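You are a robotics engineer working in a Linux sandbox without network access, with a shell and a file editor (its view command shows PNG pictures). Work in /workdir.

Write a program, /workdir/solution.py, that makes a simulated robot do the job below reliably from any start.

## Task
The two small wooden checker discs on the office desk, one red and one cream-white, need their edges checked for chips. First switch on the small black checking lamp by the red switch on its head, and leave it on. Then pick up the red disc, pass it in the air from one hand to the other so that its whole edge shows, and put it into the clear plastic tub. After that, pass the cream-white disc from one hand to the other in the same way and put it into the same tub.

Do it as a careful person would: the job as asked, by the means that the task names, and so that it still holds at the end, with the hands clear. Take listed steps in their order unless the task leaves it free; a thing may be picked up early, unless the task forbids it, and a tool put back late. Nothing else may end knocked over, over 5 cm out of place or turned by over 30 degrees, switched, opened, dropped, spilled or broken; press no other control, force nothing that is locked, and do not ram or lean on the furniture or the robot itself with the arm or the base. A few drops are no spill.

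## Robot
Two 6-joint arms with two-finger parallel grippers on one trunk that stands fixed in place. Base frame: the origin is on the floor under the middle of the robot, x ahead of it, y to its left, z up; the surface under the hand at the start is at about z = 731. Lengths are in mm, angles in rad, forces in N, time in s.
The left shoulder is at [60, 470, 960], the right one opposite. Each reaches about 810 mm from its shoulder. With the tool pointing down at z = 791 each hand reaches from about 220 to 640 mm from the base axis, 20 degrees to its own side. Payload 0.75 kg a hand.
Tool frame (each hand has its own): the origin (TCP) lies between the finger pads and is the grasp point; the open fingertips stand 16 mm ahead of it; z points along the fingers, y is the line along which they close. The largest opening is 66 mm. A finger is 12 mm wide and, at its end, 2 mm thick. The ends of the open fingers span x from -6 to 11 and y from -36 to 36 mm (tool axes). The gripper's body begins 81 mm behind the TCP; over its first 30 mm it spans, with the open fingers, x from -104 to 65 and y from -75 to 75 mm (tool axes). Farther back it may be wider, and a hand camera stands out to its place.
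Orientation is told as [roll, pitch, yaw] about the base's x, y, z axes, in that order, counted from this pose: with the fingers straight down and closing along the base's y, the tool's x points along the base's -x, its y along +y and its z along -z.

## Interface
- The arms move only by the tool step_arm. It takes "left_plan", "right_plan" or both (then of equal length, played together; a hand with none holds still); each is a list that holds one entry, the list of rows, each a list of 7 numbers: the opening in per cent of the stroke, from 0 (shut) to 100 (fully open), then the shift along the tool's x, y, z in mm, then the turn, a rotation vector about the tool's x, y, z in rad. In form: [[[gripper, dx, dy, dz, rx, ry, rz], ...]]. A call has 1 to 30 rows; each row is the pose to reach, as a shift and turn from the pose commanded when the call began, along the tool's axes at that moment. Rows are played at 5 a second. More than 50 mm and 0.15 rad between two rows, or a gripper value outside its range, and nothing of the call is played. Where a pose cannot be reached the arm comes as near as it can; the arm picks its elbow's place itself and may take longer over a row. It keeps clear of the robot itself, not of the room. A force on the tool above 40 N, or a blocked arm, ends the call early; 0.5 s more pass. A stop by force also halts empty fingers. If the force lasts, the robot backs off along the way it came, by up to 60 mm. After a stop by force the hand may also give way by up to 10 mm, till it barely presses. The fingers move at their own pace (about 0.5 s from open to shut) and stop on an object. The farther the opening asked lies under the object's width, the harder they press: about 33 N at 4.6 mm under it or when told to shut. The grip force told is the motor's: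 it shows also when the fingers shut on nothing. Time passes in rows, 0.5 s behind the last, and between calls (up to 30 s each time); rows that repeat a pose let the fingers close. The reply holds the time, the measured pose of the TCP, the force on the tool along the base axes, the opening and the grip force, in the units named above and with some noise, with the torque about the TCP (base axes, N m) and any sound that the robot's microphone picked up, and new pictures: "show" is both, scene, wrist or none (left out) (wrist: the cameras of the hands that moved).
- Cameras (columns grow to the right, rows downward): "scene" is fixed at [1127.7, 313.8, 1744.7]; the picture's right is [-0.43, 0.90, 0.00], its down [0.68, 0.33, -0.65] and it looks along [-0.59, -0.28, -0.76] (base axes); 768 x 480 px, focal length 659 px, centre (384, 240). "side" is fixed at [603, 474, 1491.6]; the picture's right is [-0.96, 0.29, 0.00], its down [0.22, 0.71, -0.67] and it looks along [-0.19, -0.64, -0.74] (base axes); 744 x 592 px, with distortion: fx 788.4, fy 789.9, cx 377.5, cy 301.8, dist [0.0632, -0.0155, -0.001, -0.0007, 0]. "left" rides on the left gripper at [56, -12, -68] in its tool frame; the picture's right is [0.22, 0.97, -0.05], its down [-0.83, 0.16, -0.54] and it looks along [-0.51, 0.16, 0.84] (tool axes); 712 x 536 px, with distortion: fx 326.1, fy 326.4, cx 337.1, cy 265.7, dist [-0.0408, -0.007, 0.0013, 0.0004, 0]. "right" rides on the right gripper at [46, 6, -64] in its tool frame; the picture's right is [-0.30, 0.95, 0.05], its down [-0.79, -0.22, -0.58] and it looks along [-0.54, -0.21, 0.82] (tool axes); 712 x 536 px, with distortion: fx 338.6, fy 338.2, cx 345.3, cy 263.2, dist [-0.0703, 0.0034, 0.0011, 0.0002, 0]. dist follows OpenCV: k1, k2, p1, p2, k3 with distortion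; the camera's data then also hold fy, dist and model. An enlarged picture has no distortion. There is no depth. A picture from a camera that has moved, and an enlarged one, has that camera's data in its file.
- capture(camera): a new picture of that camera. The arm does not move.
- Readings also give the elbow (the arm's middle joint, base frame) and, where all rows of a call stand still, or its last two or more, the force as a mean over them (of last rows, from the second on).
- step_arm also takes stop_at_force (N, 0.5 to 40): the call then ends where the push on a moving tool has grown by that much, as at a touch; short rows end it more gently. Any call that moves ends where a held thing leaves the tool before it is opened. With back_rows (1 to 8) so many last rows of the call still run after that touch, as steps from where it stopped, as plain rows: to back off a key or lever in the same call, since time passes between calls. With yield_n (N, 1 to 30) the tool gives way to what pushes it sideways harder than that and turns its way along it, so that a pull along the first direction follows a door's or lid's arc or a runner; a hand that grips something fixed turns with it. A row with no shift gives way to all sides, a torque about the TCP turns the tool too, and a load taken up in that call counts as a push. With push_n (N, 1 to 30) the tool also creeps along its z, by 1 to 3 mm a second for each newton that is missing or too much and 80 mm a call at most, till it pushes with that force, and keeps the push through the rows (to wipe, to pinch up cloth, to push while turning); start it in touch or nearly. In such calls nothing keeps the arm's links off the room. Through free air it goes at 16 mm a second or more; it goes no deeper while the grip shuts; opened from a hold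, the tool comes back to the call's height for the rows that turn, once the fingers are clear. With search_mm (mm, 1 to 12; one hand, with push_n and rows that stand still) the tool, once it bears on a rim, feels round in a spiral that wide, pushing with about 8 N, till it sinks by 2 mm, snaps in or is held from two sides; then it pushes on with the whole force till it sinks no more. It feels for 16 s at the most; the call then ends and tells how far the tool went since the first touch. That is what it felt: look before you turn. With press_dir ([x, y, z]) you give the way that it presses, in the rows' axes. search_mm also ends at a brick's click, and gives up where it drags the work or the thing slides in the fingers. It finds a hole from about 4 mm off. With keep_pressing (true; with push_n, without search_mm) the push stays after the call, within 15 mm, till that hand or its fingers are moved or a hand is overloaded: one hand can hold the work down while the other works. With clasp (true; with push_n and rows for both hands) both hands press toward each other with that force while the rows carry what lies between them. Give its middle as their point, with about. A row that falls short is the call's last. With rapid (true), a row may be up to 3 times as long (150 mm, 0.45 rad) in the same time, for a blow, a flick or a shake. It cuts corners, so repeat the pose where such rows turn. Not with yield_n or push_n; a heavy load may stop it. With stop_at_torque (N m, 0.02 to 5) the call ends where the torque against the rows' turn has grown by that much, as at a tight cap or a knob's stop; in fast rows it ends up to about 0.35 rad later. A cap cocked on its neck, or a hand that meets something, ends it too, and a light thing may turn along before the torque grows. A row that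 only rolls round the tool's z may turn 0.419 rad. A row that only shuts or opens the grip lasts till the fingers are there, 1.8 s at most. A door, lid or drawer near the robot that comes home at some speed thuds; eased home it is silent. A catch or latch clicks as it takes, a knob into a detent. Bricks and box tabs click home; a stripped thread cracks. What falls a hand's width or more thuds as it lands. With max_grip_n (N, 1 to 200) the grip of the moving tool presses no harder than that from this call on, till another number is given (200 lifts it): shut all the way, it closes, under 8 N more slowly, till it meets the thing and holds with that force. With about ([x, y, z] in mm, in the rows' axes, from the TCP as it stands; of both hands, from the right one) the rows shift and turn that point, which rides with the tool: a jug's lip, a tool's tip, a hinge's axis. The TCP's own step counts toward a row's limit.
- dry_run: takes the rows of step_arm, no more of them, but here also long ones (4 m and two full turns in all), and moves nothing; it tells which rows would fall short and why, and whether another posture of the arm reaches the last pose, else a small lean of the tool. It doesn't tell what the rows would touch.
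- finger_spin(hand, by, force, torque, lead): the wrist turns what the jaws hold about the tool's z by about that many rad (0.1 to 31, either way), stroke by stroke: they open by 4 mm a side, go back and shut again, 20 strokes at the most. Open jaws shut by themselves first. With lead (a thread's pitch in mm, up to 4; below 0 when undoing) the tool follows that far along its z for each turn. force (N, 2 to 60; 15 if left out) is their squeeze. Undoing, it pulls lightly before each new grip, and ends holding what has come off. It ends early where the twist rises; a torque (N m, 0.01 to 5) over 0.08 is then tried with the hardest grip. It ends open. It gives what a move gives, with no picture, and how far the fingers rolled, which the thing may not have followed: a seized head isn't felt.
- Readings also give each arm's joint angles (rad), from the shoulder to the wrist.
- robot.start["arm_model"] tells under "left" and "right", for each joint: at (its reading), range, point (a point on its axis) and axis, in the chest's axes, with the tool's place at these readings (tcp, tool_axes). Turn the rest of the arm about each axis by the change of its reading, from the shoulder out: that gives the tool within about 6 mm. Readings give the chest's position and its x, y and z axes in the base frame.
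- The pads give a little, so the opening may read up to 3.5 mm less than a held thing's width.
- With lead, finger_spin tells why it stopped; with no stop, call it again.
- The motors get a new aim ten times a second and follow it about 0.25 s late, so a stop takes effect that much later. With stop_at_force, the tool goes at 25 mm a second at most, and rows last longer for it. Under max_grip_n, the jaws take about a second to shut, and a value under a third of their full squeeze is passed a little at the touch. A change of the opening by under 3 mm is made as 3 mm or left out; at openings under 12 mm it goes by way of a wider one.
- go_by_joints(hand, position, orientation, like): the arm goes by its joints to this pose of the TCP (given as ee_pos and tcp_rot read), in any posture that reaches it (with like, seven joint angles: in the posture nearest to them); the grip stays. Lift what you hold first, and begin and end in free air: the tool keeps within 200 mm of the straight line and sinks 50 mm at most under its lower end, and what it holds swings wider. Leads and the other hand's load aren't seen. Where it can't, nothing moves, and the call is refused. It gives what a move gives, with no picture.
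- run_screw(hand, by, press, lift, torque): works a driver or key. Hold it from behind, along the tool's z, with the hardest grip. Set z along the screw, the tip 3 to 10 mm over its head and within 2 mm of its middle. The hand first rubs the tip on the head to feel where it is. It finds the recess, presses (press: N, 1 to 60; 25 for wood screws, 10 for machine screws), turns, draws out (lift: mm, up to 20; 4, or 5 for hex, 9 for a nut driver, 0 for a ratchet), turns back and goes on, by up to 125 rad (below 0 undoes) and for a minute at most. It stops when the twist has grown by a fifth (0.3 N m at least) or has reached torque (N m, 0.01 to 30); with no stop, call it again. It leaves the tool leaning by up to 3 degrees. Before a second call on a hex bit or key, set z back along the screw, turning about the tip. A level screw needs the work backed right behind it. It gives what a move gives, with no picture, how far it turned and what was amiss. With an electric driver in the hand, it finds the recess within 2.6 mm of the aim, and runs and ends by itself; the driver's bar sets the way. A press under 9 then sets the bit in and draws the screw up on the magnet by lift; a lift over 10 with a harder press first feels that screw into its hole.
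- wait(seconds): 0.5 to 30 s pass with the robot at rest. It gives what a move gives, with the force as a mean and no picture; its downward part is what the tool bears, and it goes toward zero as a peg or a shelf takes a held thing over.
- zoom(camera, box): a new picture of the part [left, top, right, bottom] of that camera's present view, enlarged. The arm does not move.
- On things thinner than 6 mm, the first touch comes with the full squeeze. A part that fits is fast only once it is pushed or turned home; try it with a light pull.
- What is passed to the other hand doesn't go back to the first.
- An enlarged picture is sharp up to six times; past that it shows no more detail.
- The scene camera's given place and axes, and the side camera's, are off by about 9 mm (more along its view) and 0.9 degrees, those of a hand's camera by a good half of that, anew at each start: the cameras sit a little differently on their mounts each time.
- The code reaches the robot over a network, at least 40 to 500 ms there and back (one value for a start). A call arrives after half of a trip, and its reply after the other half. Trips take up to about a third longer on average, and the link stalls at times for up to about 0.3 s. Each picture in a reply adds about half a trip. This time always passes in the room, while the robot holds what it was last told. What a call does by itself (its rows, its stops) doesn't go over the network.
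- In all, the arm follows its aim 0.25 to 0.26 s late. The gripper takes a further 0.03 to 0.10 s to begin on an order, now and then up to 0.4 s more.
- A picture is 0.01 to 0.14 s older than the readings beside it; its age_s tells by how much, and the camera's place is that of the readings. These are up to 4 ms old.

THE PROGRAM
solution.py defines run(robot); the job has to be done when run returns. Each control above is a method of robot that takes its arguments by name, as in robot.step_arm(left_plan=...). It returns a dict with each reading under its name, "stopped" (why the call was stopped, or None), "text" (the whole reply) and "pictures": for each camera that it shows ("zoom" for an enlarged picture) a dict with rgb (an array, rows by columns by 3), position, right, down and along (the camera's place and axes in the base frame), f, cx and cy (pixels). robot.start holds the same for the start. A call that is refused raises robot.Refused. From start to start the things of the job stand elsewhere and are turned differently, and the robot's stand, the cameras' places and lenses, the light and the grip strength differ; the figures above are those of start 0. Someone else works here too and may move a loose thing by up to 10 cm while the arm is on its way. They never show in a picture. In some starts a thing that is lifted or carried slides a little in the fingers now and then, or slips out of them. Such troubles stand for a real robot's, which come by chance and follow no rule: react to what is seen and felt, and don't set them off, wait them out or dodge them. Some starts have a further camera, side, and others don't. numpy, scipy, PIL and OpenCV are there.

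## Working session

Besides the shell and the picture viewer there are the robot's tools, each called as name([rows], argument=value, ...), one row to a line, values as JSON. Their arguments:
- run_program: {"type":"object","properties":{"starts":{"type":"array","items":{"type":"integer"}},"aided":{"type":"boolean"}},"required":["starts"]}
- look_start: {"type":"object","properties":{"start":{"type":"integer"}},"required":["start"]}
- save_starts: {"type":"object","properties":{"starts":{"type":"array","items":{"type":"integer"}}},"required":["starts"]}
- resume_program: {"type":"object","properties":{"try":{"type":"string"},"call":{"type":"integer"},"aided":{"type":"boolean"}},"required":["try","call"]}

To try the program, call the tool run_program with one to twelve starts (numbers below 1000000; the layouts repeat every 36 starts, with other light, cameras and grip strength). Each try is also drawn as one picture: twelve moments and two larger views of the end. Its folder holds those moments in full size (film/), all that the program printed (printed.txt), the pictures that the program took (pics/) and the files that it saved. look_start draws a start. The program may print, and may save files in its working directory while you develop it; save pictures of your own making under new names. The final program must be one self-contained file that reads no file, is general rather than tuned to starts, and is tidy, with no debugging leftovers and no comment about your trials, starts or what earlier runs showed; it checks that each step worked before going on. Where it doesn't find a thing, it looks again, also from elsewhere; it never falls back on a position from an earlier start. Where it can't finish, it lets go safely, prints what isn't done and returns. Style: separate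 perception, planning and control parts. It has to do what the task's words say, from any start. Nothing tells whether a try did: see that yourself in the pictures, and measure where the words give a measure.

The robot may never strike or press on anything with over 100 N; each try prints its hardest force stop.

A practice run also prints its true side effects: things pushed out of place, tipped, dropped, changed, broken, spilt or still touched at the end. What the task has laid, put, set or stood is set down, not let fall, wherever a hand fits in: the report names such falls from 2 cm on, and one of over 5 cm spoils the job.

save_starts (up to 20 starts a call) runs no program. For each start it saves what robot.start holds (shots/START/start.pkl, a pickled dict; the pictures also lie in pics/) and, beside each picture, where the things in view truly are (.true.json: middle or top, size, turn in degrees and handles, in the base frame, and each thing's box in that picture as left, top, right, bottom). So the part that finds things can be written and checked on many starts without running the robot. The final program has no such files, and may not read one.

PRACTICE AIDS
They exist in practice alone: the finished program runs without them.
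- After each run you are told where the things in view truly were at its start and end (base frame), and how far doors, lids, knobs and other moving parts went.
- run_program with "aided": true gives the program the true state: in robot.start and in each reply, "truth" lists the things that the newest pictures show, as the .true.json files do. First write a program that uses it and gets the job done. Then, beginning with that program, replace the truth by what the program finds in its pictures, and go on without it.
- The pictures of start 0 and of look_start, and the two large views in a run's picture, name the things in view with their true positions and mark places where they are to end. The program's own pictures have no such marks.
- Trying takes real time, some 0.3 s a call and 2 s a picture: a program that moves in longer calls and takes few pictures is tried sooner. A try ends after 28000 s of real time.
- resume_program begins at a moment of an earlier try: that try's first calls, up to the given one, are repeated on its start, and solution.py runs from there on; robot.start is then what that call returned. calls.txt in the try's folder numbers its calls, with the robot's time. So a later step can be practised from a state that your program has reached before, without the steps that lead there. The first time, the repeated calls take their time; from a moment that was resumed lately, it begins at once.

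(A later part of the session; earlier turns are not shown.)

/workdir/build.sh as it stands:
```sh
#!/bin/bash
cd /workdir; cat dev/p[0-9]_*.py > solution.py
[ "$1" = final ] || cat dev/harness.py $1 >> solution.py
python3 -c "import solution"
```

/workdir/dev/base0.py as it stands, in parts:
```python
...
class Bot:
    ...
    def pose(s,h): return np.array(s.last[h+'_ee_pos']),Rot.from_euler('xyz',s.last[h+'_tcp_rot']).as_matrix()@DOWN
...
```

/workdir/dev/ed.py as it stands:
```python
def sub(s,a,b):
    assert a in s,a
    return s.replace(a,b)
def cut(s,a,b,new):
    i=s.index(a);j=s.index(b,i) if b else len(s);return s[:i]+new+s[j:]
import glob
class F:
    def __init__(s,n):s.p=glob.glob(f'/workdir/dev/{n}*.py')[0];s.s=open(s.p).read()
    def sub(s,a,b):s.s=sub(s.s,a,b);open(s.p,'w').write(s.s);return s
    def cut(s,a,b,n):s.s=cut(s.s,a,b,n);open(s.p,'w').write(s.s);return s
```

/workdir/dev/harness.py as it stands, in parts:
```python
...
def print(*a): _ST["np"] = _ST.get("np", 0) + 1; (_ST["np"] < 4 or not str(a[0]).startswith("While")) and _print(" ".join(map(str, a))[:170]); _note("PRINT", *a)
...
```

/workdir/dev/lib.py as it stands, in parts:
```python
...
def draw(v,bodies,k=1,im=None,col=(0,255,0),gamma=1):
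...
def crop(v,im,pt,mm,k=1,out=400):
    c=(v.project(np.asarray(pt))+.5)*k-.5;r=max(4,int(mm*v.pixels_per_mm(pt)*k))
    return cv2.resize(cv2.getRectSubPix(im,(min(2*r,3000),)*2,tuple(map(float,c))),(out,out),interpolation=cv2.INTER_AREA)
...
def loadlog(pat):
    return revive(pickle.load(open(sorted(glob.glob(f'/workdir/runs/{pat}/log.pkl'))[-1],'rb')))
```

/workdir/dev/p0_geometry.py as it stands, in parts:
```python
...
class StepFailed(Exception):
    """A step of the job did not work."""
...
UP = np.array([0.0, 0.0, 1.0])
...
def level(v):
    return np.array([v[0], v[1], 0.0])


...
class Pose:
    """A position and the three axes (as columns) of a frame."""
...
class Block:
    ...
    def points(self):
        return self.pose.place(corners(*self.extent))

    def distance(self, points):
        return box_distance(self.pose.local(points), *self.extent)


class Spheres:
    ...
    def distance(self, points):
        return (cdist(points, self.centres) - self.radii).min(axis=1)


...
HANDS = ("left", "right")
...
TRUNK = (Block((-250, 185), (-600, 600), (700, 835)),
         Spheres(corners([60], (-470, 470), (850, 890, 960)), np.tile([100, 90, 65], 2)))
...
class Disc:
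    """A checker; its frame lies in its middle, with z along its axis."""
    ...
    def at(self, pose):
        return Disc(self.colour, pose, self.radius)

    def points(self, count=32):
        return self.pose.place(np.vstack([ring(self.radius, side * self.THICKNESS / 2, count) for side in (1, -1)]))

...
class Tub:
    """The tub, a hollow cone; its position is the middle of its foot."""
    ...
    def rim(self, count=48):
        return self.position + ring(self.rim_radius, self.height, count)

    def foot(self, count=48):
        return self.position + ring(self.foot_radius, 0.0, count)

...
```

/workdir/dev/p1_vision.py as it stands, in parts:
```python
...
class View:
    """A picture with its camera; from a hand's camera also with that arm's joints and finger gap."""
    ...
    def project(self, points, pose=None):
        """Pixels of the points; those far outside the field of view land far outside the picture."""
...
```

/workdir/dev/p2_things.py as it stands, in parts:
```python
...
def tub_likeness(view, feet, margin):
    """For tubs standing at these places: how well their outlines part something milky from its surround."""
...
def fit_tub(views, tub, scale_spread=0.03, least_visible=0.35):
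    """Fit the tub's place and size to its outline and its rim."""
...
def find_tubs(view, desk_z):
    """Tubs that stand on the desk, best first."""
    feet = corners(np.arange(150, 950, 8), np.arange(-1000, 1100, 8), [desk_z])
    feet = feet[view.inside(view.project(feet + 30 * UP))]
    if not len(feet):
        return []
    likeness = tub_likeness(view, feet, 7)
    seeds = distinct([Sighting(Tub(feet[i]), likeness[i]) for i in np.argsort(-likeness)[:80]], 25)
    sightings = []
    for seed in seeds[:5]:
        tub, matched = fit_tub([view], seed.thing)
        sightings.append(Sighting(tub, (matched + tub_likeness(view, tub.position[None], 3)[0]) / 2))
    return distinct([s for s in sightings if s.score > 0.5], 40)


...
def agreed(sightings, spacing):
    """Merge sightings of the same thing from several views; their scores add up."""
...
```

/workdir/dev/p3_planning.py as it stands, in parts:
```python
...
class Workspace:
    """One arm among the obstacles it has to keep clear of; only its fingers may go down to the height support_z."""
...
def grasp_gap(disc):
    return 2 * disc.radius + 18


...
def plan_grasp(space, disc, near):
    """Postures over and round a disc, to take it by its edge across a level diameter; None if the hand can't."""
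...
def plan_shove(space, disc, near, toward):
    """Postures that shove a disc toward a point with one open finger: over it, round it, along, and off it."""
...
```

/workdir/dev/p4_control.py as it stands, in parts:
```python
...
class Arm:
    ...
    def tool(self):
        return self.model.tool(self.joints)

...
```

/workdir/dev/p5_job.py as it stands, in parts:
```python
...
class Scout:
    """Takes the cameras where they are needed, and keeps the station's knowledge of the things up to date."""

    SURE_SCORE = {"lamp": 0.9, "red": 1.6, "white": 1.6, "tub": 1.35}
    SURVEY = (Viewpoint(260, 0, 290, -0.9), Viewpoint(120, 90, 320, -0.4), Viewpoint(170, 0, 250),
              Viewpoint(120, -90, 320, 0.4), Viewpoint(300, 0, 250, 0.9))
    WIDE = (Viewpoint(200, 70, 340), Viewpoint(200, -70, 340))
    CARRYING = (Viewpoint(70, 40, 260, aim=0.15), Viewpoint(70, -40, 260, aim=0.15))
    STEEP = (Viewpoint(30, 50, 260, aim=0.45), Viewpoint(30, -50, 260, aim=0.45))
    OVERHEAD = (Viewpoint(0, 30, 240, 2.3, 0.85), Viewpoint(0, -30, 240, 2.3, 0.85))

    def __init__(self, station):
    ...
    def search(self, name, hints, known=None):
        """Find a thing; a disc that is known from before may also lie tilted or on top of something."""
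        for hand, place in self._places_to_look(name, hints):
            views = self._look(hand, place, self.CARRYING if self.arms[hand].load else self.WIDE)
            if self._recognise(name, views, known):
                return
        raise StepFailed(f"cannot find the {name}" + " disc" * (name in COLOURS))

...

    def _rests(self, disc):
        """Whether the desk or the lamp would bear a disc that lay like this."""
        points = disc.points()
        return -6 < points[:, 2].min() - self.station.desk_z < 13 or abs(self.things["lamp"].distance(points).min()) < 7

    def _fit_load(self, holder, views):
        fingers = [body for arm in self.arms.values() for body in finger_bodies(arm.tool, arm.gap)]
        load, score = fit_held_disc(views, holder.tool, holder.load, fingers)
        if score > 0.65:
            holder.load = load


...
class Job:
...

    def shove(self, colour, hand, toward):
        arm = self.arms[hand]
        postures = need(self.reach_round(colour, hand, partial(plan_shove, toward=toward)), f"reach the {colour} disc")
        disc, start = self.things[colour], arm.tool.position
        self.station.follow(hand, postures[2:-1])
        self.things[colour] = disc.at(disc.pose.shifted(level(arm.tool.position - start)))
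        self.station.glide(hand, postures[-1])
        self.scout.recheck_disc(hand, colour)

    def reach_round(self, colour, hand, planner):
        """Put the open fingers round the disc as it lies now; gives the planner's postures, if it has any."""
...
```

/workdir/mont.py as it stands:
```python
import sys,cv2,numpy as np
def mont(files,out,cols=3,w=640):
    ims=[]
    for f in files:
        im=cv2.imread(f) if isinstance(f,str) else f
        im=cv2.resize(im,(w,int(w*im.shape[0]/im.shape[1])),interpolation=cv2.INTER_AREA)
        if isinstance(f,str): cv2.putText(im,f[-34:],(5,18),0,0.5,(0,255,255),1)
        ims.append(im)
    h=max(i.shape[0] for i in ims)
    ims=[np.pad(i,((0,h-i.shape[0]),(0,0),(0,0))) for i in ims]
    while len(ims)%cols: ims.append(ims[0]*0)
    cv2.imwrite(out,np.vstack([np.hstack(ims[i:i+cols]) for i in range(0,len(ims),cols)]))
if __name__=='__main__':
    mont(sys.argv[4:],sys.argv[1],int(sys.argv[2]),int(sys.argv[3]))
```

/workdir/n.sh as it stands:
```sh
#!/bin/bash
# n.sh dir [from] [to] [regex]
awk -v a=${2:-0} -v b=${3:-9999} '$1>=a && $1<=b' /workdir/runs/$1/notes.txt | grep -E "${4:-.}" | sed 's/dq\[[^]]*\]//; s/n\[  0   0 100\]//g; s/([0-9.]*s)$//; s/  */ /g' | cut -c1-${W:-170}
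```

View /tmp/m.png

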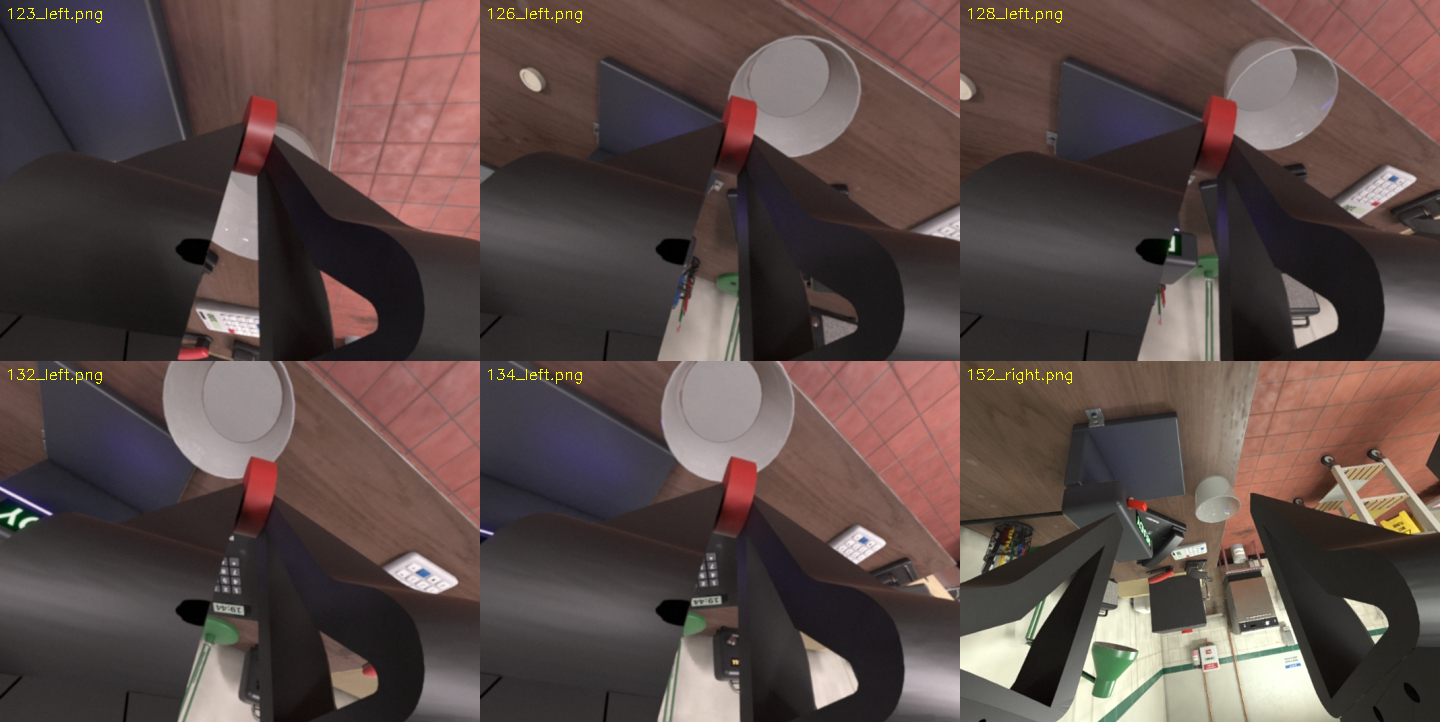

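```bash
cd /workdir && cat > /tmp/r3.py <<'EOF'
exec(open('dev/lib.py').read())
L=loadlog('023_start18004');ims=[]
for i in (71,72,75,76):
    v,z=L[i][2];t=L[i][4][0].thing
    T=Tub([616.5,271.3,z],1.07)
    f=fit_tub([v],T);print(i,t.position,[tub_likeness(v,t.position[None],m)[0].round(2) for m in (3,5,7)],fit_tub([v],t).score,'|',f.thing.position,f.thing.scale,f.score)
    ims.append(crop(v,draw(v,[t.rim(),t.foot()],2),t.position+40*UP,80,2))
mont(ims,'/tmp/m.png',4,380)
EOF
python3 /tmp/r3.py
```

```text
71 [613.64 274.5  737.4 ] [np.float32(0.58), np.float32(0.66), np.float32(0.82)] 0.9146341463414634 | [617.06 270.63 737.4 ] 1.0755441449261378 0.9146341463414634
72 [616.96 270.72 737.4 ] [np.float32(0.52), np.float32(0.88), np.float32(0.96)] 0.9166666666666666 | [616.96 270.68 737.4 ] 1.0746333300758477 0.9166666666666666
75 [616.72 271.9  737.4 ] [np.float32(0.24), np.float32(0.71), np.float32(0.62)] 0.9393939393939394 | [616.71 271.91 737.4 ] 1.0741919091801715 0.9393939393939394
76 [616.77 271.18 737.4 ] [np.float32(0.26), np.float32(0.62), np.float32(0.61)] 0.8857142857142857 | [616.77 271.18 737.4 ] 1.0744310862836568 0.8857142857142857
```

```bash
cd /workdir && cat > /tmp/r4.py <<'EOF'
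exec(open('dev/lib.py').read())
R=[]
for d in sorted(glob.glob('runs/019*')+glob.glob('runs/02*')):
    L=loadlog(d[5:]);fits=[e[4] for e in L if e[0]=='fit_tub' and e[4].score>0.9]
    if not fits:continue
    T=fits[-1].thing
    for e in L:
        if e[0]=='find_tubs' and e[2][0].hand:
            v,z=e[2]
            for t,s in e[4]:
                t,m=fit_tub([v],t)
                R.append([np.linalg.norm(t.position-T.position)<12,m,*[tub_likeness(v,t.position[None],k)[0] for k in (3,4.5,6)]])
R=np.array(R);t=R[:,0]>0;print(t.sum(),(~t).sum())
for n,s in dict(m3=R[:,2],m45=R[:,3],m6=R[:,4],mx=R[:,[2,4]].max(1)).items():
    s=(s+R[:,1])/2;print(n,np.sort(s[t])[:10],np.sort(s[~t])[-6:])
EOF
python3 /tmp/r4.py
```

```text
122 106
m3 [0.57 0.59 0.66 0.71 0.78 0.78 0.78 0.78 0.78 0.78] [0.66 0.67 0.67 0.68 0.68 0.7 ]
m45 [0.75 0.78 0.78 0.78 0.78 0.78 0.78 0.78 0.78 0.78] [0.7  0.7  0.71 0.72 0.75 0.76]
m6 [0.74 0.78 0.78 0.78 0.78 0.79 0.8  0.8  0.8  0.8 ] [0.73 0.75 0.75 0.75 0.76 0.76]
mx [0.74 0.78 0.78 0.78 0.78 0.79 0.8  0.8  0.8  0.8 ] [0.73 0.75 0.75 0.75 0.76 0.76]
```

```bash
cd /workdir && cat >> /tmp/r4.py <<'EOF'
print(np.sort(R[t,1])[:10],np.sort(R[~t,1])[-10:]);print(np.sort(R[t,3])[:10],np.sort(R[~t,3])[-10:])
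for w in (.5,.6,.7,.8):
    s=w*R[:,1]+(1-w)*R[:,3];print(w,np.sort(s[t])[:8],np.sort(s[~t])[-8:])
EOF
python3 /tmp/r4.py | tail -6
```

```text
[0.85 0.85 0.85 0.85 0.85 0.85 0.85 0.86 0.86 0.86] [0.78 0.78 0.79 0.79 0.79 0.79 0.79 0.8  0.82 0.83]
[0.62 0.69 0.69 0.7  0.7  0.7  0.7  0.7  0.7  0.7 ] [0.64 0.64 0.66 0.66 0.66 0.66 0.67 0.68 0.71 0.72]
0.5 [0.75 0.78 0.78 0.78 0.78 0.78 0.78 0.78] [0.69 0.69 0.7  0.7  0.71 0.72 0.75 0.76]
0.6 [0.78 0.79 0.79 0.79 0.79 0.79 0.79 0.79] [0.7  0.7  0.71 0.72 0.73 0.74 0.75 0.77]
0.7 [0.81 0.81 0.81 0.81 0.81 0.81 0.81 0.81] [0.71 0.71 0.72 0.73 0.74 0.76 0.77 0.77]
0.8 [0.82 0.82 0.82 0.83 0.83 0.83 0.83 0.83] [0.73 0.74 0.74 0.75 0.76 0.76 0.78 0.79]
```

```bash
cd /workdir && cat > /tmp/e5.py <<'EOF'
exec(open('dev/ed.py').read())
F('p2').sub("(matched + tub_likeness(view, tub.position[None], 3)[0]) / 2)", "0.7 * matched + 0.3 * tub_likeness(view, tub.position[None], 4.5)[0])")
F('p5').sub('"tub": 1.35', '"tub": 1.48')
EOF
python3 /tmp/e5.py; cat > /tmp/r5.py <<'EOF'
exec(open('dev/lib.py').read())
rk=[]
for i in range(40):
    s=pickle.load(open(f'shots/{i}/start.pkl','rb'));T=json.load(open(f'shots/{i}/pics/000_scene.true.json'))['things'];tb=[o for o in T if 'tub' in o['name']][0]
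    f=agreed([x for n,p in s['pictures'].items() if n not in HANDS for x in find_tubs(View(p),731.)],60)
    rk.append(next((k for k,x in enumerate(f) if np.linalg.norm(level(x.thing.position-tb['centre']))<70),-1))
print(rk)
EOF
python3 /tmp/r5.py; ./build.sh dev/x3.py
```

```text
[0, 0, 0, 0, 0, 0, 0, 0, 0, 0, 0, 0, 0, 0, 0, 0, 0, 0, 0, 0, 0, 0, 0, 0, 0, 0, 0, 0, 0, 0, 0, 0, 0, 0, 0, 0, 0, 0, 0, 0]
```

run_program(starts=[28808,654305,25207,16], aided=true)

```text
start 28808: the program ran to its end; ended at 534 s after 208 calls; force stops 0; side effects: none; picture: runs/024_start28808/film.png
truly, at the start (base frame, mm): bill lamp switch middle [497.0, 371.0, 874.0], turned to -25.0 degrees (shut -25.0, open 25.0); checker middle [375.0, -14.0, 733.0], turned -144.0 degrees; clear deli tub middle [377.0, 535.0, 762.0], turned -21.0 degrees; checker middle [481.0, 293.0, 733.0], turned -21.0 degrees; desk phone zero key middle [502.0, 673.0, 766.0], slid to -0.0 (shut 0.0, open 2.0); desk phone middle [550.0, 700.0, 771.0], turned -100.0 degrees
truly, at the end (base frame, mm): bill lamp switch middle [497.0, 371.0, 886.0], turned to 25.0 degrees (shut -25.0, open 25.0); checker middle [403.0, 529.0, 747.0], turned 91.0 degrees; clear deli tub middle [377.0, 535.0, 762.0], turned -21.0 degrees; checker middle [372.0, 531.0, 737.0], turned 133.0 degrees
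truly, parts that move: bill lamp switch turns from -25 (shut) to 25 (open) degrees: -25 at the start, -25 to 25 on the way, 25 at the end; desk phone zero key slides from 0 (shut) to 2 (open) mm: -0 at the start, -0 to -0 on the way, -0 at the end; top office desk drawer slides from 0 (shut) to 525 (open) mm: 0 at the start, 0 to 0 on the way, 0 at the end; top right spares cabinet drawer slides from 0 (shut) to 125 (open) mm: 0 at the start, 0 to 0 on the way, 0 at the end; second right spares cabinet drawer slides from 0 (shut) to 125 (open) mm: 0 at the start, 0 to 0 on the way, 0 at the end; top third spares cabinet drawer slides from 0 (shut) to 125 (open) mm: 0 at the start, 0 to 0 on the way, 0 at the end; top left spares cabinet drawer slides from 0 (shut) to 125 (open) mm: 0 at the start, 0 to 0 on the way, 0 at the end; top second spares cabinet drawer slides from 0 (shut) to 125 (open) mm: 0 at the start, 0 to 0 on the way, 0 at the end
While passing the red disc over and into the tub: the red disc slipped from the right hand
While passing the white disc over and into the tub: the white disc slipped from the left hand
The lamp is on and both discs are in the tub.
calls 208 clock 534.0

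start 654305: the program ran to its end; ended at 172 s after 81 calls; force stops 0; side effects: none; picture: runs/024_start654305/film.png
truly, at the start (base frame, mm): bill lamp switch middle [602.0, -98.0, 878.0], turned to -25.0 degrees (shut -25.0, open 25.0); checker middle [294.0, -341.0, 737.0], turned 25.0 degrees; clear deli tub middle [744.0, 235.0, 767.0], turned -65.0 degrees; checker middle [490.0, -145.0, 737.0], turned -83.0 degrees
truly, at the end (base frame, mm): bill lamp switch middle [602.0, -98.0, 890.0], turned to 25.0 degrees (shut -25.0, open 25.0); checker middle [312.0, -350.0, 737.0], turned 25.0 degrees; clear deli tub middle [744.0, 235.0, 767.0], turned -65.0 degrees; checker middle [490.0, -145.0, 737.0], turned -83.0 degrees; rubber foot middle [570.0, -659.0, 897.0], turned 75.0 degrees; top right spares cabinet drawer middle [584.0, -673.0, 980.0], slid to 0.0 (shut 0.0, open 125.0)
truly, parts that move: bill lamp switch turns from -25 (shut) to 25 (open) degrees: -25 at the start, -25 to 25 on the way, 25 at the end; top office desk drawer slides from 0 (shut) to 525 (open) mm: 0 at the start, 0 to 0 on the way, 0 at the end; top second spares cabinet drawer slides from 0 (shut) to 125 (open) mm: 0 at the start, 0 to 0 on the way, 0 at the end; top third spares cabinet drawer slides from 0 (shut) to 125 (open) mm: 0 at the start, 0 to 0 on the way, 0 at the end; second second spares cabinet drawer slides from 0 (shut) to 125 (open) mm: 0 at the start, 0 to 0 on the way, 0 at the end; second third spares cabinet drawer slides from 0 (shut) to 125 (open) mm: 0 at the start, 0 to 0 on the way, 0 at the end; top left spares cabinet drawer slides from 0 (shut) to 125 (open) mm: 0 at the start, 0 to 0 on the way, 0 at the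 end; second left spares cabinet drawer slides from 0 (shut) to 125 (open) mm: 0 at the start, 0 to 0 on the way, 0 at the end
While passing the red disc over and into the tub: the red disc slipped from the right hand
While passing the red disc over and into the tub: found no way to reach the red disc
While passing the red disc over and into the tub: found no way to reach the red disc
Not done: passing the red disc over and into the tub; passing the white disc over and into the tub
calls 81 clock 172.2

start 25207: the program ran to its end; ended at 521 s after 210 calls; force stops 0; side effects: none; picture: runs/024_start25207/film.png
truly, at the start (base frame, mm): bill lamp switch middle [622.0, -51.0, 876.0], turned to -25.0 degrees (shut -25.0, open 25.0); checker middle [508.0, -240.0, 735.0], turned -127.0 degrees; clear deli tub middle [699.0, 265.0, 763.0], turned -140.0 degrees; checker middle [572.0, -87.0, 735.0], turned 168.0 degrees
truly, at the end (base frame, mm): bill lamp switch middle [622.0, -51.0, 888.0], turned to 25.0 degrees (shut -25.0, open 25.0); checker middle [711.0, 263.0, 738.0], turned 18.0 degrees; clear deli tub middle [698.0, 265.0, 763.0], turned -140.0 degrees; checker middle [720.0, 262.0, 747.0], turned -72.0 degrees; spare knob middle [662.0, -527.0, 973.0], turned -157.0 degrees; top right spares cabinet drawer middle [625.0, -626.0, 978.0], slid to 0.0 (shut 0.0, open 125.0); rubber foot middle [610.0, -612.0, 896.0], turned -102.0 degrees
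truly, parts that move: bill lamp switch turns from -25 (shut) to 25 (open) degrees: -25 at the start, -25 to 25 on the way, 25 at the end; top office desk drawer slides from 0 (shut) to 525 (open) mm: 0 at the start, 0 to 0 on the way, 0 at the end; second second spares cabinet drawer slides from 0 (shut) to 125 (open) mm: 0 at the start, 0 to 0 on the way, 0 at the end; top second spares cabinet drawer slides from 0 (shut) to 125 (open) mm: 0 at the start, 0 to 0 on the way, 0 at the end; second left spares cabinet drawer slides from 0 (shut) to 125 (open) mm: 0 at the start, 0 to 0 on the way, 0 at the end; top left spares cabinet drawer slides from 0 (shut) to 125 (open) mm: 0 at the start, 0 to 0 on the way, 0 at the end; third second spares cabinet drawer slides from 0 (shut) to 125 (open) mm: 0 at the start, 0 to 0 on the way, 0 at the end; second third spares cabinet drawer slides from 0 (shut) to 125 (open) mm: 0 at the start, 0 to 0 on the way, 0 at the end
While passing the red disc over and into the tub: the red disc slipped from the right hand
While passing the white disc over and into the tub: the right hand missed the white disc
While passing the white disc over and into the tub: the white disc slipped from the left hand
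The lamp is on and both discs are in the tub.
calls 210 clock 520.9

start 16: the program ran to its end; ended at 511 s after 192 calls; force stops 0; side effects: none; picture: runs/024_start16/film.png
truly, at the start (base frame, mm): bill lamp switch middle [601.0, -78.0, 875.0], turned to -25.0 degrees (shut -25.0, open 25.0); checker middle [386.0, -306.0, 734.0], turned -131.0 degrees; clear deli tub middle [721.0, 231.0, 763.0], turned 145.0 degrees; checker middle [482.0, -110.0, 734.0], turned -142.0 degrees
truly, at the end (base frame, mm): bill lamp switch middle [601.0, -78.0, 887.0], turned to 25.0 degrees (shut -25.0, open 25.0); checker middle [714.0, 261.0, 747.0], turned 0.0 degrees; clear deli tub middle [720.0, 233.0, 763.0], turned 145.0 degrees; checker middle [733.0, 231.0, 738.0], turned 67.0 degrees; spare knob middle [579.0, -565.0, 972.0], turned -168.0 degrees; top right spares cabinet drawer middle [550.0, -651.0, 977.0], slid to 0.0 (shut 0.0, open 125.0); rubber foot middle [536.0, -636.0, 895.0], turned -108.0 degrees; top third spares cabinet drawer middle [623.0, -587.0, 977.0], slid to 0.0 (shut 0.0, open 125.0); second right spares cabinet drawer middle [550.0, -651.0, 904.0], slid to 0.0 (shut 0.0, open 125.0); second third spares cabinet drawer middle [623.0, -587.0, 904.0], slid to 0.0 (shut 0.0, open 125.0); rubber foot middle [565.0, -668.0, 895.0], turned -170.0 degrees; third right spares cabinet drawer middle [550.0, -651.0, 831.0], slid to 0.0 (shut 0.0, open 125.0)
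truly, parts that move: bill lamp switch turns from -25 (shut) to 25 (open) degrees: -25 at the start, -25 to 25 on the way, 25 at the end; top office desk drawer slides from 0 (shut) to 525 (open) mm: 0 at the start, 0 to 0 on the way, 0 at the end; second second spares cabinet drawer slides from 0 (shut) to 125 (open) mm: 0 at the start, 0 to 0 on the way, 0 at the end; second third spares cabinet drawer slides from 0 (shut) to 125 (open) mm: 0 at the start, 0 to 0 on the way, 0 at the end; top second spares cabinet drawer slides from 0 (shut) to 125 (open) mm: 0 at the start, 0 to 0 on the way, 0 at the end; top third spares cabinet drawer slides from 0 (shut) to 125 (open) mm: 0 at the start, 0 to 0 on the way, 0 at the end; third second spares cabinet drawer slides from 0 (shut) to 125 (open) mm: 0 at the start, 0 to 0 on the way, 0 at the end; third third spares cabinet drawer slides from 0 (shut) to 125 (open) mm: 0 at the start, 0 to 0 on the way, 0 at the end
While passing the red disc over and into the tub: the red disc slipped from the right hand
While passing the white disc over and into the tub: the right hand missed the white disc
While passing the white disc over and into the tub: the white disc slipped from the left hand
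The lamp is on and both discs are in the tub.
calls 192 clock 511.0
```

```bash
cd /workdir && W=170 ./n.sh 024_start654305 45 72 'FAKE|TRUE|PRINT|> search|> _look|fit_|find_|plan_|!!' | head -30; W=170 ./n.sh 024_start28808 100 170 'FAKE|TRUE|PRINT|> search|> shove|!!|plan_' | head -40
```

```text
 52 111.3 #49 fit_lamp 0.95 lamp [ 610.4 -105. 881.7] f131.7 a27.9 
 52 111.3 FAKE red [ 295.2 -339.4 738.6] [ 352.7 -285.7 738.6]
 52 111.3 #50 plan_grasp q[ 48 25 135 96 -27 -38] 
 54 117.0 #51 find_discs_like [1.00 red [ 295.8 -336.9 738.6] r15.6 ] 
 54 117.0 #52 plan_grasp q[ 9 25 134 44 41 -147] 
 56 124.2 #53 find_discs_like [1.00 red [ 295.5 -338.9 738.6] r15.7 ] 
 56 124.2 #54 plan_grasp q[ 9 25 135 44 41 -147] 
 60 132.2 #55 plan_handover [ 19 43 80 43 75 -120] [ 60 49 85 13 -32 83] 
 61 133.8 FAKE drop [ 300.3 -347.1 797.9]
 64 141.1 PRINT While passing the red disc over and into the tub: the red disc slipped from the right hand
 66 144.7 > search red
 66 144.7 > _look right
 68 150.4 TRUE checker [ 312. -350. 737.]
 70 153.6 #57 find_discs_like [1.00 red [832.3 118.5 738.6] r18.8 ] 
 70 153.6 #58 find_fallen_discs [0.94 red [599.1 -97.2 894.7] r15.7 n[ 53 -11 84]] 
 70 153.6 #59 plan_grasp None 
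 70 153.6 #60 plan_shove None 
 70 153.6 PRINT While passing the red disc over and into the tub: found no way to reach the red disc
 72 157.0 #61 plan_grasp None 
 72 157.0 #62 plan_shove None 
 72 157.0 PRINT While passing the red disc over and into the tub: found no way to reach the red disc
102 246.6 TRUE checker [407. 500. 827.]
102 246.6 > search tub
105 255.2 TRUE checker [392. 535. 921.]
107 258.8 TRUE checker [398. 479. 922.]
107 258.8 #74 plan_release q[-14 20 133 25 14 47] 
107 258.8 #75 plan_peek [-0.3 0.1 2.3 0. 0.6 1.2] 
109 274.3 TRUE checker [359. 540. 826.]
115 290.4 TRUE checker [403. 529. 747.]
117 293.6 #81 plan_grasp None 
117 293.6 > shove white left
117 293.6 #82 plan_shove q[ 33 35 113 -68 24 103] 
119 300.3 #84 plan_shove q[ 32 35 113 -67 23 103] 
124 312.6 TRUE checker [497. 204. 733.]
124 312.6 #86 plan_grasp None 
124 312.6 > shove white left
124 312.6 #87 plan_shove q[ 37 39 103 -52 17 70] 
126 316.2 #89 plan_shove q[ 37 39 102 -52 17 70] 
132 329.1 TRUE checker [480. 115. 733.]
132 329.1 #91 plan_grasp q[53 68 47 5 20 -5] 
135 339.9 FAKE white [480.3 110.3 730.9] [462.7 182.4 730.9]
135 339.9 #93 plan_grasp None 
135 339.9 > shove white left
135 339.9 #94 plan_shove q[ 40 41 93 -20 37 56] 
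138 350.7 #96 plan_shove q[ 47 45 90 -43 26 67] 
140 354.2 #98 plan_shove q[ 47 45 90 -43 25 66] 
145 364.8 TRUE checker [468. 65. 733.]
145 364.8 #100 plan_grasp q[51 63 51 4 36 -5] 
148 375.5 #102 plan_grasp q[51 63 51 4 36 -5] 
152 383.8 #103 plan_handover [ 38 57 61 -100 -43 73] [ 21 37 95 -102 -54 -34] 
170 423.4 #107 plan_release q[ -9 18 135 -29 16 120] 
170 423.4 #108 plan_peek [-0.2 0. 2.3 -0.2 0.6 1.8] 
```

```bash
cd /workdir && cat > /tmp/r6.py <<'EOF'
exec(open('dev/lib.py').read())
L=loadlog('024_start654305');views,known,z,_=L[58][2]
D=Disc('red',Pose([313,-349,738.6]))
for v in views:print(v.pose.position,v.project(D.position),np.degrees(v.joints))
mont([draw(v,[D.points()]) for v in views],'/tmp/m.png',2,600)
EOF
python3 /tmp/r6.py
```

```text
[ 246.25 -244.28 1074.99] [259.17 -83.02] [ 51.6   -8.67 108.21 -14.8   70.42  25.97]
[ 329.03 -355.39 1073.99] [ 295.58 -126.19] [ 18.57  -7.12 107.53  12.38  70.04 -21.83]
```

View /tmp/m.png

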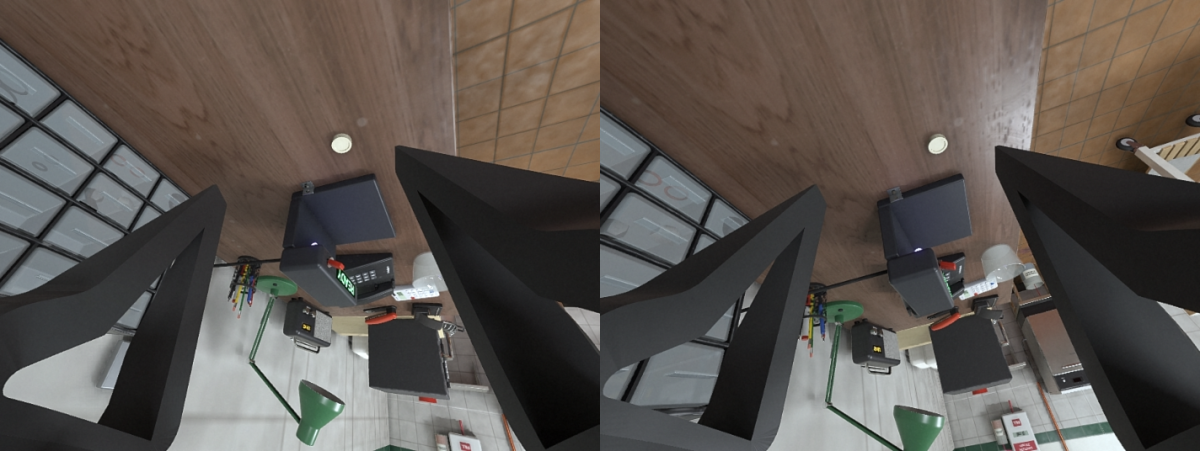

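```bash
cd /workdir && cat > /tmp/r7.py <<'EOF'
exec(open('dev/lib.py').read())
L=loadlog('024_start654305');sp,disc,near=L[50][2];spl=L[60][2][0]
for y in range(-560,401,60):
    o='%5d '%y
    for x in range(205,346,15):
        D=disc.at(Pose([x,y,738.6]));z=D.points()[:,2].min()
        if plan_grasp(Workspace(sp.model,grasp_gap(D),TRUNK,None,z),D,near):o+='G'
        elif plan_shove(Workspace(spl.model,grasp_gap(D),TRUNK,None,z),D,near,np.array([430,-150,734])):o+='s'
        elif plan_shove(Workspace(sp.model,grasp_gap(D),TRUNK,None,z),D,near,np.array([430,-150,734])):o+='o'
        else:o+='.'
    print(o)
EOF
python3 /tmp/r7.py
```

```text
 -560 GGGGGGGGGG
 -500 GGGGGGGGGG
 -440 .GGGGGGGGG
 -380 GGGGGGGGGG
 -320 GGGGGGGGGG
 -260 GGGGGGGGGG
 -200 GGGGGGGGGG
 -140 GGGGGGGGGG
  -80 GGGGGGGGGG
  -20 GGGGGGGGGG
   40 GGGGGGGGGG
  100 sGGGGGGGGG
  160 ssGGGGGGGG
  220 ssssssssss
  280 ssssssssss
  340 ssssssssss
  400 ssssssssss
```

```bash
cd /workdir && cat > /tmp/e6.py <<'EOF'
exec(open('dev/ed.py').read())
p5=F('p5')
p5.cut("    def _rests(self, disc):","    def _fit_load(",'''    def _rests(self, disc):
        """Whether the desk or the lamp would bear a disc that lay like this; the lamp's red lever is no disc."""
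        lamp, points = self.things["lamp"], disc.points()
        on_lamp = abs(lamp.distance(points).min()) < 7 and lamp.lever.distance(disc.position) > 15
        return on_lamp or -6 < points[:, 2].min() - self.station.desk_z < 13

''')
p5.cut("    def shove(self, colour, hand, toward):","        disc, start = self.things[colour], arm.tool.position",'''    def shove(self, colour, hand, toward):
        """Shove the disc toward a point; one that seems out of this hand's reach too is looked for anew."""
        arm = self.arms[hand]
        postures = self.reach_round(colour, hand, partial(plan_shove, toward=toward))
        if postures is None:
            self.scout.search(colour, [])
            raise StepFailed(f"found no way to reach the {colour} disc")
''')
EOF
python3 /tmp/e6.py; ./build.sh dev/x3.py
```

```text
(no output)
```

run_program(starts=[654305,21,24,29], aided=true)

```text
start 654305: the program ran to its end; ended at 533 s after 243 calls; force stops 5, the hardest at 40 N; side effects: none; picture: runs/025_start654305/film.png
truly, at the start (base frame, mm): bill lamp switch middle [602.0, -98.0, 878.0], turned to -25.0 degrees (shut -25.0, open 25.0); checker middle [294.0, -341.0, 737.0], turned 25.0 degrees; clear deli tub middle [744.0, 235.0, 767.0], turned -65.0 degrees; checker middle [490.0, -145.0, 737.0], turned -83.0 degrees
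truly, at the end (base frame, mm): bill lamp switch middle [602.0, -98.0, 890.0], turned to 25.0 degrees (shut -25.0, open 25.0); checker middle [737.0, 236.0, 752.0], turned 164.0 degrees; clear deli tub middle [742.0, 235.0, 767.0], turned -65.0 degrees; checker middle [721.0, 108.0, 737.0], turned 69.0 degrees; rubber foot middle [570.0, -659.0, 897.0], turned 75.0 degrees; top right spares cabinet drawer middle [584.0, -673.0, 980.0], slid to 0.0 (shut 0.0, open 125.0); top third spares cabinet drawer middle [653.0, -605.0, 980.0], slid to 0.0 (shut 0.0, open 125.0)
truly, parts that move: bill lamp switch turns from -25 (shut) to 25 (open) degrees: -25 at the start, -25 to 25 on the way, 25 at the end; top office desk drawer slides from 0 (shut) to 525 (open) mm: 0 at the start, 0 to 0 on the way, 0 at the end; top second spares cabinet drawer slides from 0 (shut) to 125 (open) mm: 0 at the start, 0 to 0 on the way, 0 at the end; top third spares cabinet drawer slides from 0 (shut) to 125 (open) mm: 0 at the start, 0 to 0 on the way, 0 at the end; second second spares cabinet drawer slides from 0 (shut) to 125 (open) mm: 0 at the start, 0 to 0 on the way, 0 at the end; second third spares cabinet drawer slides from 0 (shut) to 125 (open) mm: 0 at the start, 0 to 0 on the way, 0 at the end; top left spares cabinet drawer slides from 0 (shut) to 125 (open) mm: 0 at the start, 0 to 0 on the way, 0 at the end; second left spares cabinet drawer slides from 0 (shut) to 125 (open) mm: 0 at the start, 0 to 0 on the way, 0 at the end
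While passing the red disc over and into the tub: the red disc slipped from the right hand
While passing the white disc over and into the tub: the right hand missed the white disc
While passing the white disc over and into the tub: the white disc slipped from the left hand
Not done: passing the white disc over and into the tub
calls 243 clock 533.3

start 21: the program ran to its end; ended at 497 s after 201 calls; force stops 0; side effects: none; picture: runs/025_start21/film.png
truly, at the start (base frame, mm): bill lamp switch middle [452.0, 381.0, 878.0], turned to -25.0 degrees (shut -25.0, open 25.0); checker middle [344.0, 36.0, 737.0], turned -159.0 degrees; clear deli tub middle [297.0, 588.0, 767.0], turned 95.0 degrees; checker middle [522.0, 280.0, 737.0], turned 70.0 degrees; desk phone nine key middle [453.0, 656.0, 776.0], slid to -0.0 (shut 0.0, open 2.0); desk phone zero key middle [434.0, 677.0, 770.0], slid to -0.0 (shut 0.0, open 2.0); desk phone middle [479.0, 710.0, 775.0], turned -93.0 degrees; handset middle [476.0, 773.0, 798.0], turned -93.0 degrees
truly, at the end (base frame, mm): bill lamp switch middle [452.0, 381.0, 890.0], turned to 25.0 degrees (shut -25.0, open 25.0); checker middle [324.0, 609.0, 753.0], turned -57.0 degrees; clear deli tub middle [297.0, 588.0, 767.0], turned 95.0 degrees; checker middle [281.0, 587.0, 741.0], turned -96.0 degrees; desk phone nine key middle [453.0, 656.0, 776.0], slid to -0.0 (shut 0.0, open 2.0); desk phone zero key middle [434.0, 677.0, 770.0], slid to -0.0 (shut 0.0, open 2.0)
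truly, parts that move: bill lamp switch turns from -25 (shut) to 25 (open) degrees: -25 at the start, -25 to 25 on the way, 25 at the end; desk phone nine key slides from 0 (shut) to 2 (open) mm: -0 at the start, -0 to -0 on the way, -0 at the end; desk phone zero key slides from 0 (shut) to 2 (open) mm: -0 at the start, -0 to -0 on the way, -0 at the end; top office desk drawer slides from 0 (shut) to 525 (open) mm: 0 at the start, 0 to 0 on the way, 0 at the end; top right spares cabinet drawer slides from 0 (shut) to 125 (open) mm: 0 at the start, 0 to 0 on the way, 0 at the end; second right spares cabinet drawer slides from 0 (shut) to 125 (open) mm: 0 at the start, 0 to 0 on the way, 0 at the end; top third spares cabinet drawer slides from 0 (shut) to 125 (open) mm: 0 at the start, 0 to 0 on the way, 0 at the end; second third spares cabinet drawer slides from 0 (shut) to 125 (open) mm: 0 at the start, 0 to 0 on the way, 0 at the end
While passing the red disc over and into the tub: the red disc slipped from the right hand
While passing the white disc over and into the tub: the right hand missed the white disc
While passing the white disc over and into the tub: the white disc slipped from the left hand
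The lamp is on and both discs are in the tub.
calls 201 clock 497.0

start 24: the program ran to its end; ended at 520 s after 228 calls; force stops 0; side effects: none; picture: runs/025_start24/film.png
truly, at the start (base frame, mm): bill lamp switch middle [531.0, -115.0, 873.0], turned to -25.0 degrees (shut -25.0, open 25.0); checker middle [278.0, -332.0, 732.0], turned 27.0 degrees; clear deli tub middle [717.0, 244.0, 761.0], turned -156.0 degrees; checker middle [475.0, -153.0, 732.0], turned 179.0 degrees; spare knob middle [548.0, -593.0, 969.0], turned -160.0 degrees; hose fitting middle [687.0, -458.0, 898.0], turned -75.0 degrees; top second spares cabinet drawer middle [646.0, -555.0, 975.0], slid to 0.0 (shut 0.0, open 125.0)
truly, at the end (base frame, mm): bill lamp switch middle [531.0, -115.0, 885.0], turned to 25.0 degrees (shut -25.0, open 25.0); checker middle [712.0, 245.0, 735.0], turned -158.0 degrees; clear deli tub middle [719.0, 245.0, 761.0], turned -155.0 degrees; checker middle [733.0, 227.0, 741.0], turned 138.0 degrees; top third spares cabinet drawer middle [576.0, -622.0, 975.0], slid to 0.0 (shut 0.0, open 125.0); top right spares cabinet drawer middle [506.0, -689.0, 975.0], slid to 0.0 (shut 0.0, open 125.0); rubber foot middle [492.0, -675.0, 892.0], turned -105.0 degrees; second third spares cabinet drawer middle [576.0, -622.0, 902.0], slid to 0.0 (shut 0.0, open 125.0); top second spares cabinet drawer middle [646.0, -555.0, 975.0], slid to 0.0 (shut 0.0, open 125.0); second right spares cabinet drawer middle [506.0, -689.0, 902.0], slid to 0.0 (shut 0.0, open 125.0); second second spares cabinet drawer middle [646.0, -555.0, 902.0], slid to 0.0 (shut 0.0, open 125.0); tap washer middle [562.0, -608.0, 813.0], turned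 150.0 degrees; hose fitting middle [687.0, -458.0, 898.0], turned -75.0 degrees; rubber foot middle [522.0, -706.0, 892.0], turned 13.0 degrees; third third spares cabinet drawer middle [576.0, -622.0, 829.0], slid to 0.0 (shut 0.0, open 125.0)
truly, parts that move: bill lamp switch turns from -25 (shut) to 25 (open) degrees: -25 at the start, -25 to 25 on the way, 25 at the end; top second spares cabinet drawer slides from 0 (shut) to 125 (open) mm: 0 at the start, 0 to 0 on the way, 0 at the end; top office desk drawer slides from 0 (shut) to 525 (open) mm: 0 at the start, 0 to 0 on the way, 0 at the end; second second spares cabinet drawer slides from 0 (shut) to 125 (open) mm: 0 at the start, 0 to 0 on the way, 0 at the end; second third spares cabinet drawer slides from 0 (shut) to 125 (open) mm: 0 at the start, 0 to 0 on the way, 0 at the end; top third spares cabinet drawer slides from 0 (shut) to 125 (open) mm: 0 at the start, 0 to 0 on the way, 0 at the end; third second spares cabinet drawer slides from 0 (shut) to 125 (open) mm: 0 at the start, 0 to 0 on the way, 0 at the end; second left spares cabinet drawer slides from 0 (shut) to 125 (open) mm: 0 at the start, 0 to 0 on the way, 0 at the end
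While switching on the lamp: the lamp does not seem to be on
While passing the red disc over and into the tub: the red disc slipped from the right hand
While passing the white disc over and into the tub: the right hand missed the white disc
The lamp is on and both discs are in the tub.
calls 228 clock 520.2

start 29: the program ran to its end; ended at 561 s after 208 calls; force stops 4, the hardest at 40 N; side effects: none; picture: runs/025_start29/film.png
truly, at the start (base frame, mm): bill lamp switch middle [562.0, -137.0, 877.0], turned to -25.0 degrees (shut -25.0, open 25.0); checker middle [398.0, -177.0, 736.0], turned -176.0 degrees; clear deli tub middle [609.0, 78.0, 765.0], turned 61.0 degrees; checker middle [492.0, -48.0, 736.0], turned -60.0 degrees
truly, at the end (base frame, mm): bill lamp switch middle [562.0, -137.0, 889.0], turned to 25.0 degrees (shut -25.0, open 25.0); checker middle [626.0, 58.0, 750.0], turned -112.0 degrees; clear deli tub middle [609.0, 80.0, 765.0], turned 61.0 degrees; checker middle [632.0, 86.0, 750.0], turned 119.0 degrees; top third spares cabinet drawer middle [586.0, -646.0, 979.0], slid to 0.0 (shut 0.0, open 125.0); top right spares cabinet drawer middle [514.0, -710.0, 979.0], slid to 0.0 (shut 0.0, open 125.0); second third spares cabinet drawer middle [586.0, -646.0, 906.0], slid to 0.0 (shut 0.0, open 125.0); second right spares cabinet drawer middle [514.0, -710.0, 906.0], slid to 0.0 (shut 0.0, open 125.0); top second spares cabinet drawer middle [659.0, -582.0, 979.0], slid to 0.0 (shut 0.0, open 125.0)
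truly, parts that move: bill lamp switch turns from -25 (shut) to 25 (open) degrees: -25 at the start, -25 to 25 on the way, 25 at the end; top office desk drawer slides from 0 (shut) to 525 (open) mm: 0 at the start, 0 to 0 on the way, 0 at the end; top left spares cabinet drawer slides from 0 (shut) to 125 (open) mm: 0 at the start, 0 to 0 on the way, 0 at the end; second left spares cabinet drawer slides from 0 (shut) to 125 (open) mm: 0 at the start, 0 to 0 on the way, 0 at the end; top second spares cabinet drawer slides from 0 (shut) to 125 (open) mm: 0 at the start, 0 to 0 on the way, 0 at the end; second second spares cabinet drawer slides from 0 (shut) to 125 (open) mm: 0 at the start, 0 to 0 on the way, 0 at the end; top third spares cabinet drawer slides from 0 (shut) to 125 (open) mm: 0 at the start, 0 to 0 on the way, 0 at the end; top right spares cabinet drawer slides from 0 (shut) to 125 (open) mm: 0 at the start, 0 to 0 on the way, 0 at the end
While passing the red disc over and into the tub: the red disc slipped from the right hand
While passing the white disc over and into the tub: the right hand missed the white disc
While passing the white disc over and into the tub: the white disc slipped from the left hand
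The lamp is on and both discs are in the tub.
calls 208 clock 560.5
```

```bash
cd /workdir && W=170 ./n.sh 025_start654305 185 245 'FAKE|TRUE|PRINT|> search|fit_|plan_|!!' | head -24; echo; W=170 ./n.sh 025_start24 28 80 'PRINT|fit_lamp|plan_flip|pry|!!' | head -30; echo;  W=170 ./n.sh 025_start29 0 999 '!!|> (put|get|pass|pick|look)|PRINT' | cut -c1-110| head -40
```

```text
194 429.8 #112 fit_resting_disc 1.00 white [719. 113.9 738.9] r16.1 
194 429.8 #113 plan_grasp None 
194 429.8 #114 plan_shove None 
194 429.8 > search white
204 451.5 #120 fit_resting_disc 1.00 white [718.9 113.6 738.9] r16.1 
204 451.5 PRINT While passing the white disc over and into the tub: found no way to reach the white disc
206 454.9 #121 plan_grasp None 
206 454.9 #122 plan_shove None 
206 454.9 > search white
216 476.5 #128 fit_resting_disc 1.00 white [719.1 113.5 738.9] r16.0 
216 476.5 PRINT While passing the white disc over and into the tub: found no way to reach the white disc
218 480.0 #129 plan_grasp None 
218 480.0 #130 plan_shove None 
218 480.0 > search white
228 501.5 #136 fit_resting_disc 1.00 white [718.7 113.5 738.9] r16.1 
228 501.5 PRINT While passing the white disc over and into the tub: found no way to reach the white disc
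230 504.9 #137 plan_grasp None 
230 504.9 #138 plan_shove None 
230 504.9 > search white
240 526.4 #144 fit_resting_disc 1.00 white [718.8 113.7 738.9] r16.0 
240 526.4 PRINT While passing the white disc over and into the tub: found no way to reach the white disc
243 533.3 PRINT Not done: passing the white disc over and into the tub

 28 61.5 #45 plan_flip left az-47 tilt88 yz0.00 q[ 52 64 62 12 -34 -4] 
 32 70.0 #46 fit_lamp 1.00 lamp [ 541.8 -123.4 883.6] f135.7 a-34.7 
 35 77.0 pry -25.8 [ 533.6 -115.9] [ -2.7 -15.1 -5.7 -5.9 -14.7 7.3] [-8 8 6] {}
 36 78.3 pry -23.3 [ 533. -115.] [ -2.5 -22.5 -7.9 -5.3 -12.7 1.7] [-5 7 4] {}
 37 79.5 pry -17.0 [ 532.3 -115.1] [ -1.8 -24.9 -8.1 0.8 -15.4 -3.6] [-2 1 0] {}
 38 80.8 pry -5.6 [ 531.9 -114.7] [ -2.9 -25. -6.8 -3.2 -4.5 5.4] [-7 8 4] {'heard': 'click'}
 45 94.4 #47 fit_lamp 0.77 lamp [ 552.8 -134.1 887.2] f136.6 a-24.3 
 45 94.4 PRINT While switching on the lamp: the lamp does not seem to be on
 47 97.7 #48 plan_flip right az-28 tilt88 yz0.00 q[ 56 63 62 89 -84 -54] 
 52 112.0 #49 fit_lamp 0.81 lamp [ 542.5 -125.9 879.1] f134.7 a25.6 
 55 117.7 pry -17.4 [ 532.3 -111. ] [ -2.3 -8.4 -11.9 -4.7 -5.5 0.3] [-11 -18 9] {}
 56 118.9 pry -8.6 [ 532.3 -110.9] [ -2.3 -7. -14.2 -4.5 -6.5 -1.4] [-4 -7 5] {}
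 57 120.2 pry -6.2 [ 532. -111.] [ -2.3 -13.1 -13.8 -15.7 -14.6 -2. ] [-3 -7 3] {}
 58 121.4 pry -6.2 [ 531.3 -111.2] [ -2.9 -21.1 -11.3 -27.8 -20.1 -3.9] [ 4 4 -4] {}
 59 122.6 pry -5.9 [ 530.8 -111.3] [ -2.9 -28.5 -11.7 -35.7 -26.7 -3.9] [-2 -5 -4] {}
 60 123.8 pry -5.6 [ 530.4 -111.2] [ -2.9 -35.6 -10.3 -45.2 -33.4 -2. ] [ 5 7 -11] {}
 61 125.0 pry -5.2 [ 529.7 -111.4] [ -3.1 -39.4 -13.8 -54.8 -40.8 -2.6] [ 6 4 -12] {}
 62 126.2 pry -4.9 [ 528.8 -111.4] [ -2.8 -50.3 -13.2 -52.4 -39.7 -1.9] [ 5 3 -16] {}
 63 127.4 pry -4.8 [ 527.8 -111.5] [ -3.5 -52.6 -18.9 -61.3 -46.8 -5.1] [ 8 5 -18] {}
 64 128.7 pry -3.9 [ 525.4 -111.5] [ -5.3 -60.8 -22.5 -59. -40.4 -0.2] [ -6 -16 -12] {}
 65 129.9 pry -3.8 [ 525.2 -111.5] [ -5.5 -62.4 -20.2 -74.6 -48.5 2. ] [ -3 -12 -16] {}
 72 144.5 #50 fit_lamp 0.91 lamp [ 540. -123.3 876.2] f137.2 a28.4 

 48 110.7 > pick_up red right
 65 152.7 > pass_over red right
 69 166.2 PRINT While passing the red disc over and into the tub: the red disc slipped from the right hand
 75 180.2 > pick_up red right
 82 194.8 > pass_over red right
 96 225.3 > put_in_tub left
 97 230.8 > get_over_tub left
112 293.8 > look_into_tub left
113 295.4 !! stopped in row 4 (left hand): the force on the tool passed its limit at 40 N (the readings are fr
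115 297.6 !! stopped in row 3 (left hand): the force on the tool passed its limit at 40 N (the readings are fr
117 300.7 !! stopped in row 6 (left hand): the force on the tool passed its limit at 40 N (the readings are fr
119 303.0 !! stopped in row 3 (left hand): the force on the tool passed its limit at 40 N (the readings are fr
132 354.6 > pick_up white right
140 378.2 PRINT While passing the white disc over and into the tub: the right hand missed the white disc
143 385.5 > pick_up white right
152 403.3 > pass_over white right
171 442.5 > put_in_tub left
172 448.6 > get_over_tub left
176 467.6 PRINT While passing the white disc over and into the tub: the white disc slipped from the left hand
178 472.7 > look_into_tub left
190 501.8 > pick_up white left
195 515.2 > put_in_tub left
195 515.2 > get_over_tub left
202 544.5 > look_into_tub left
208 560.5 PRINT The lamp is on and both discs are in the tub.
```

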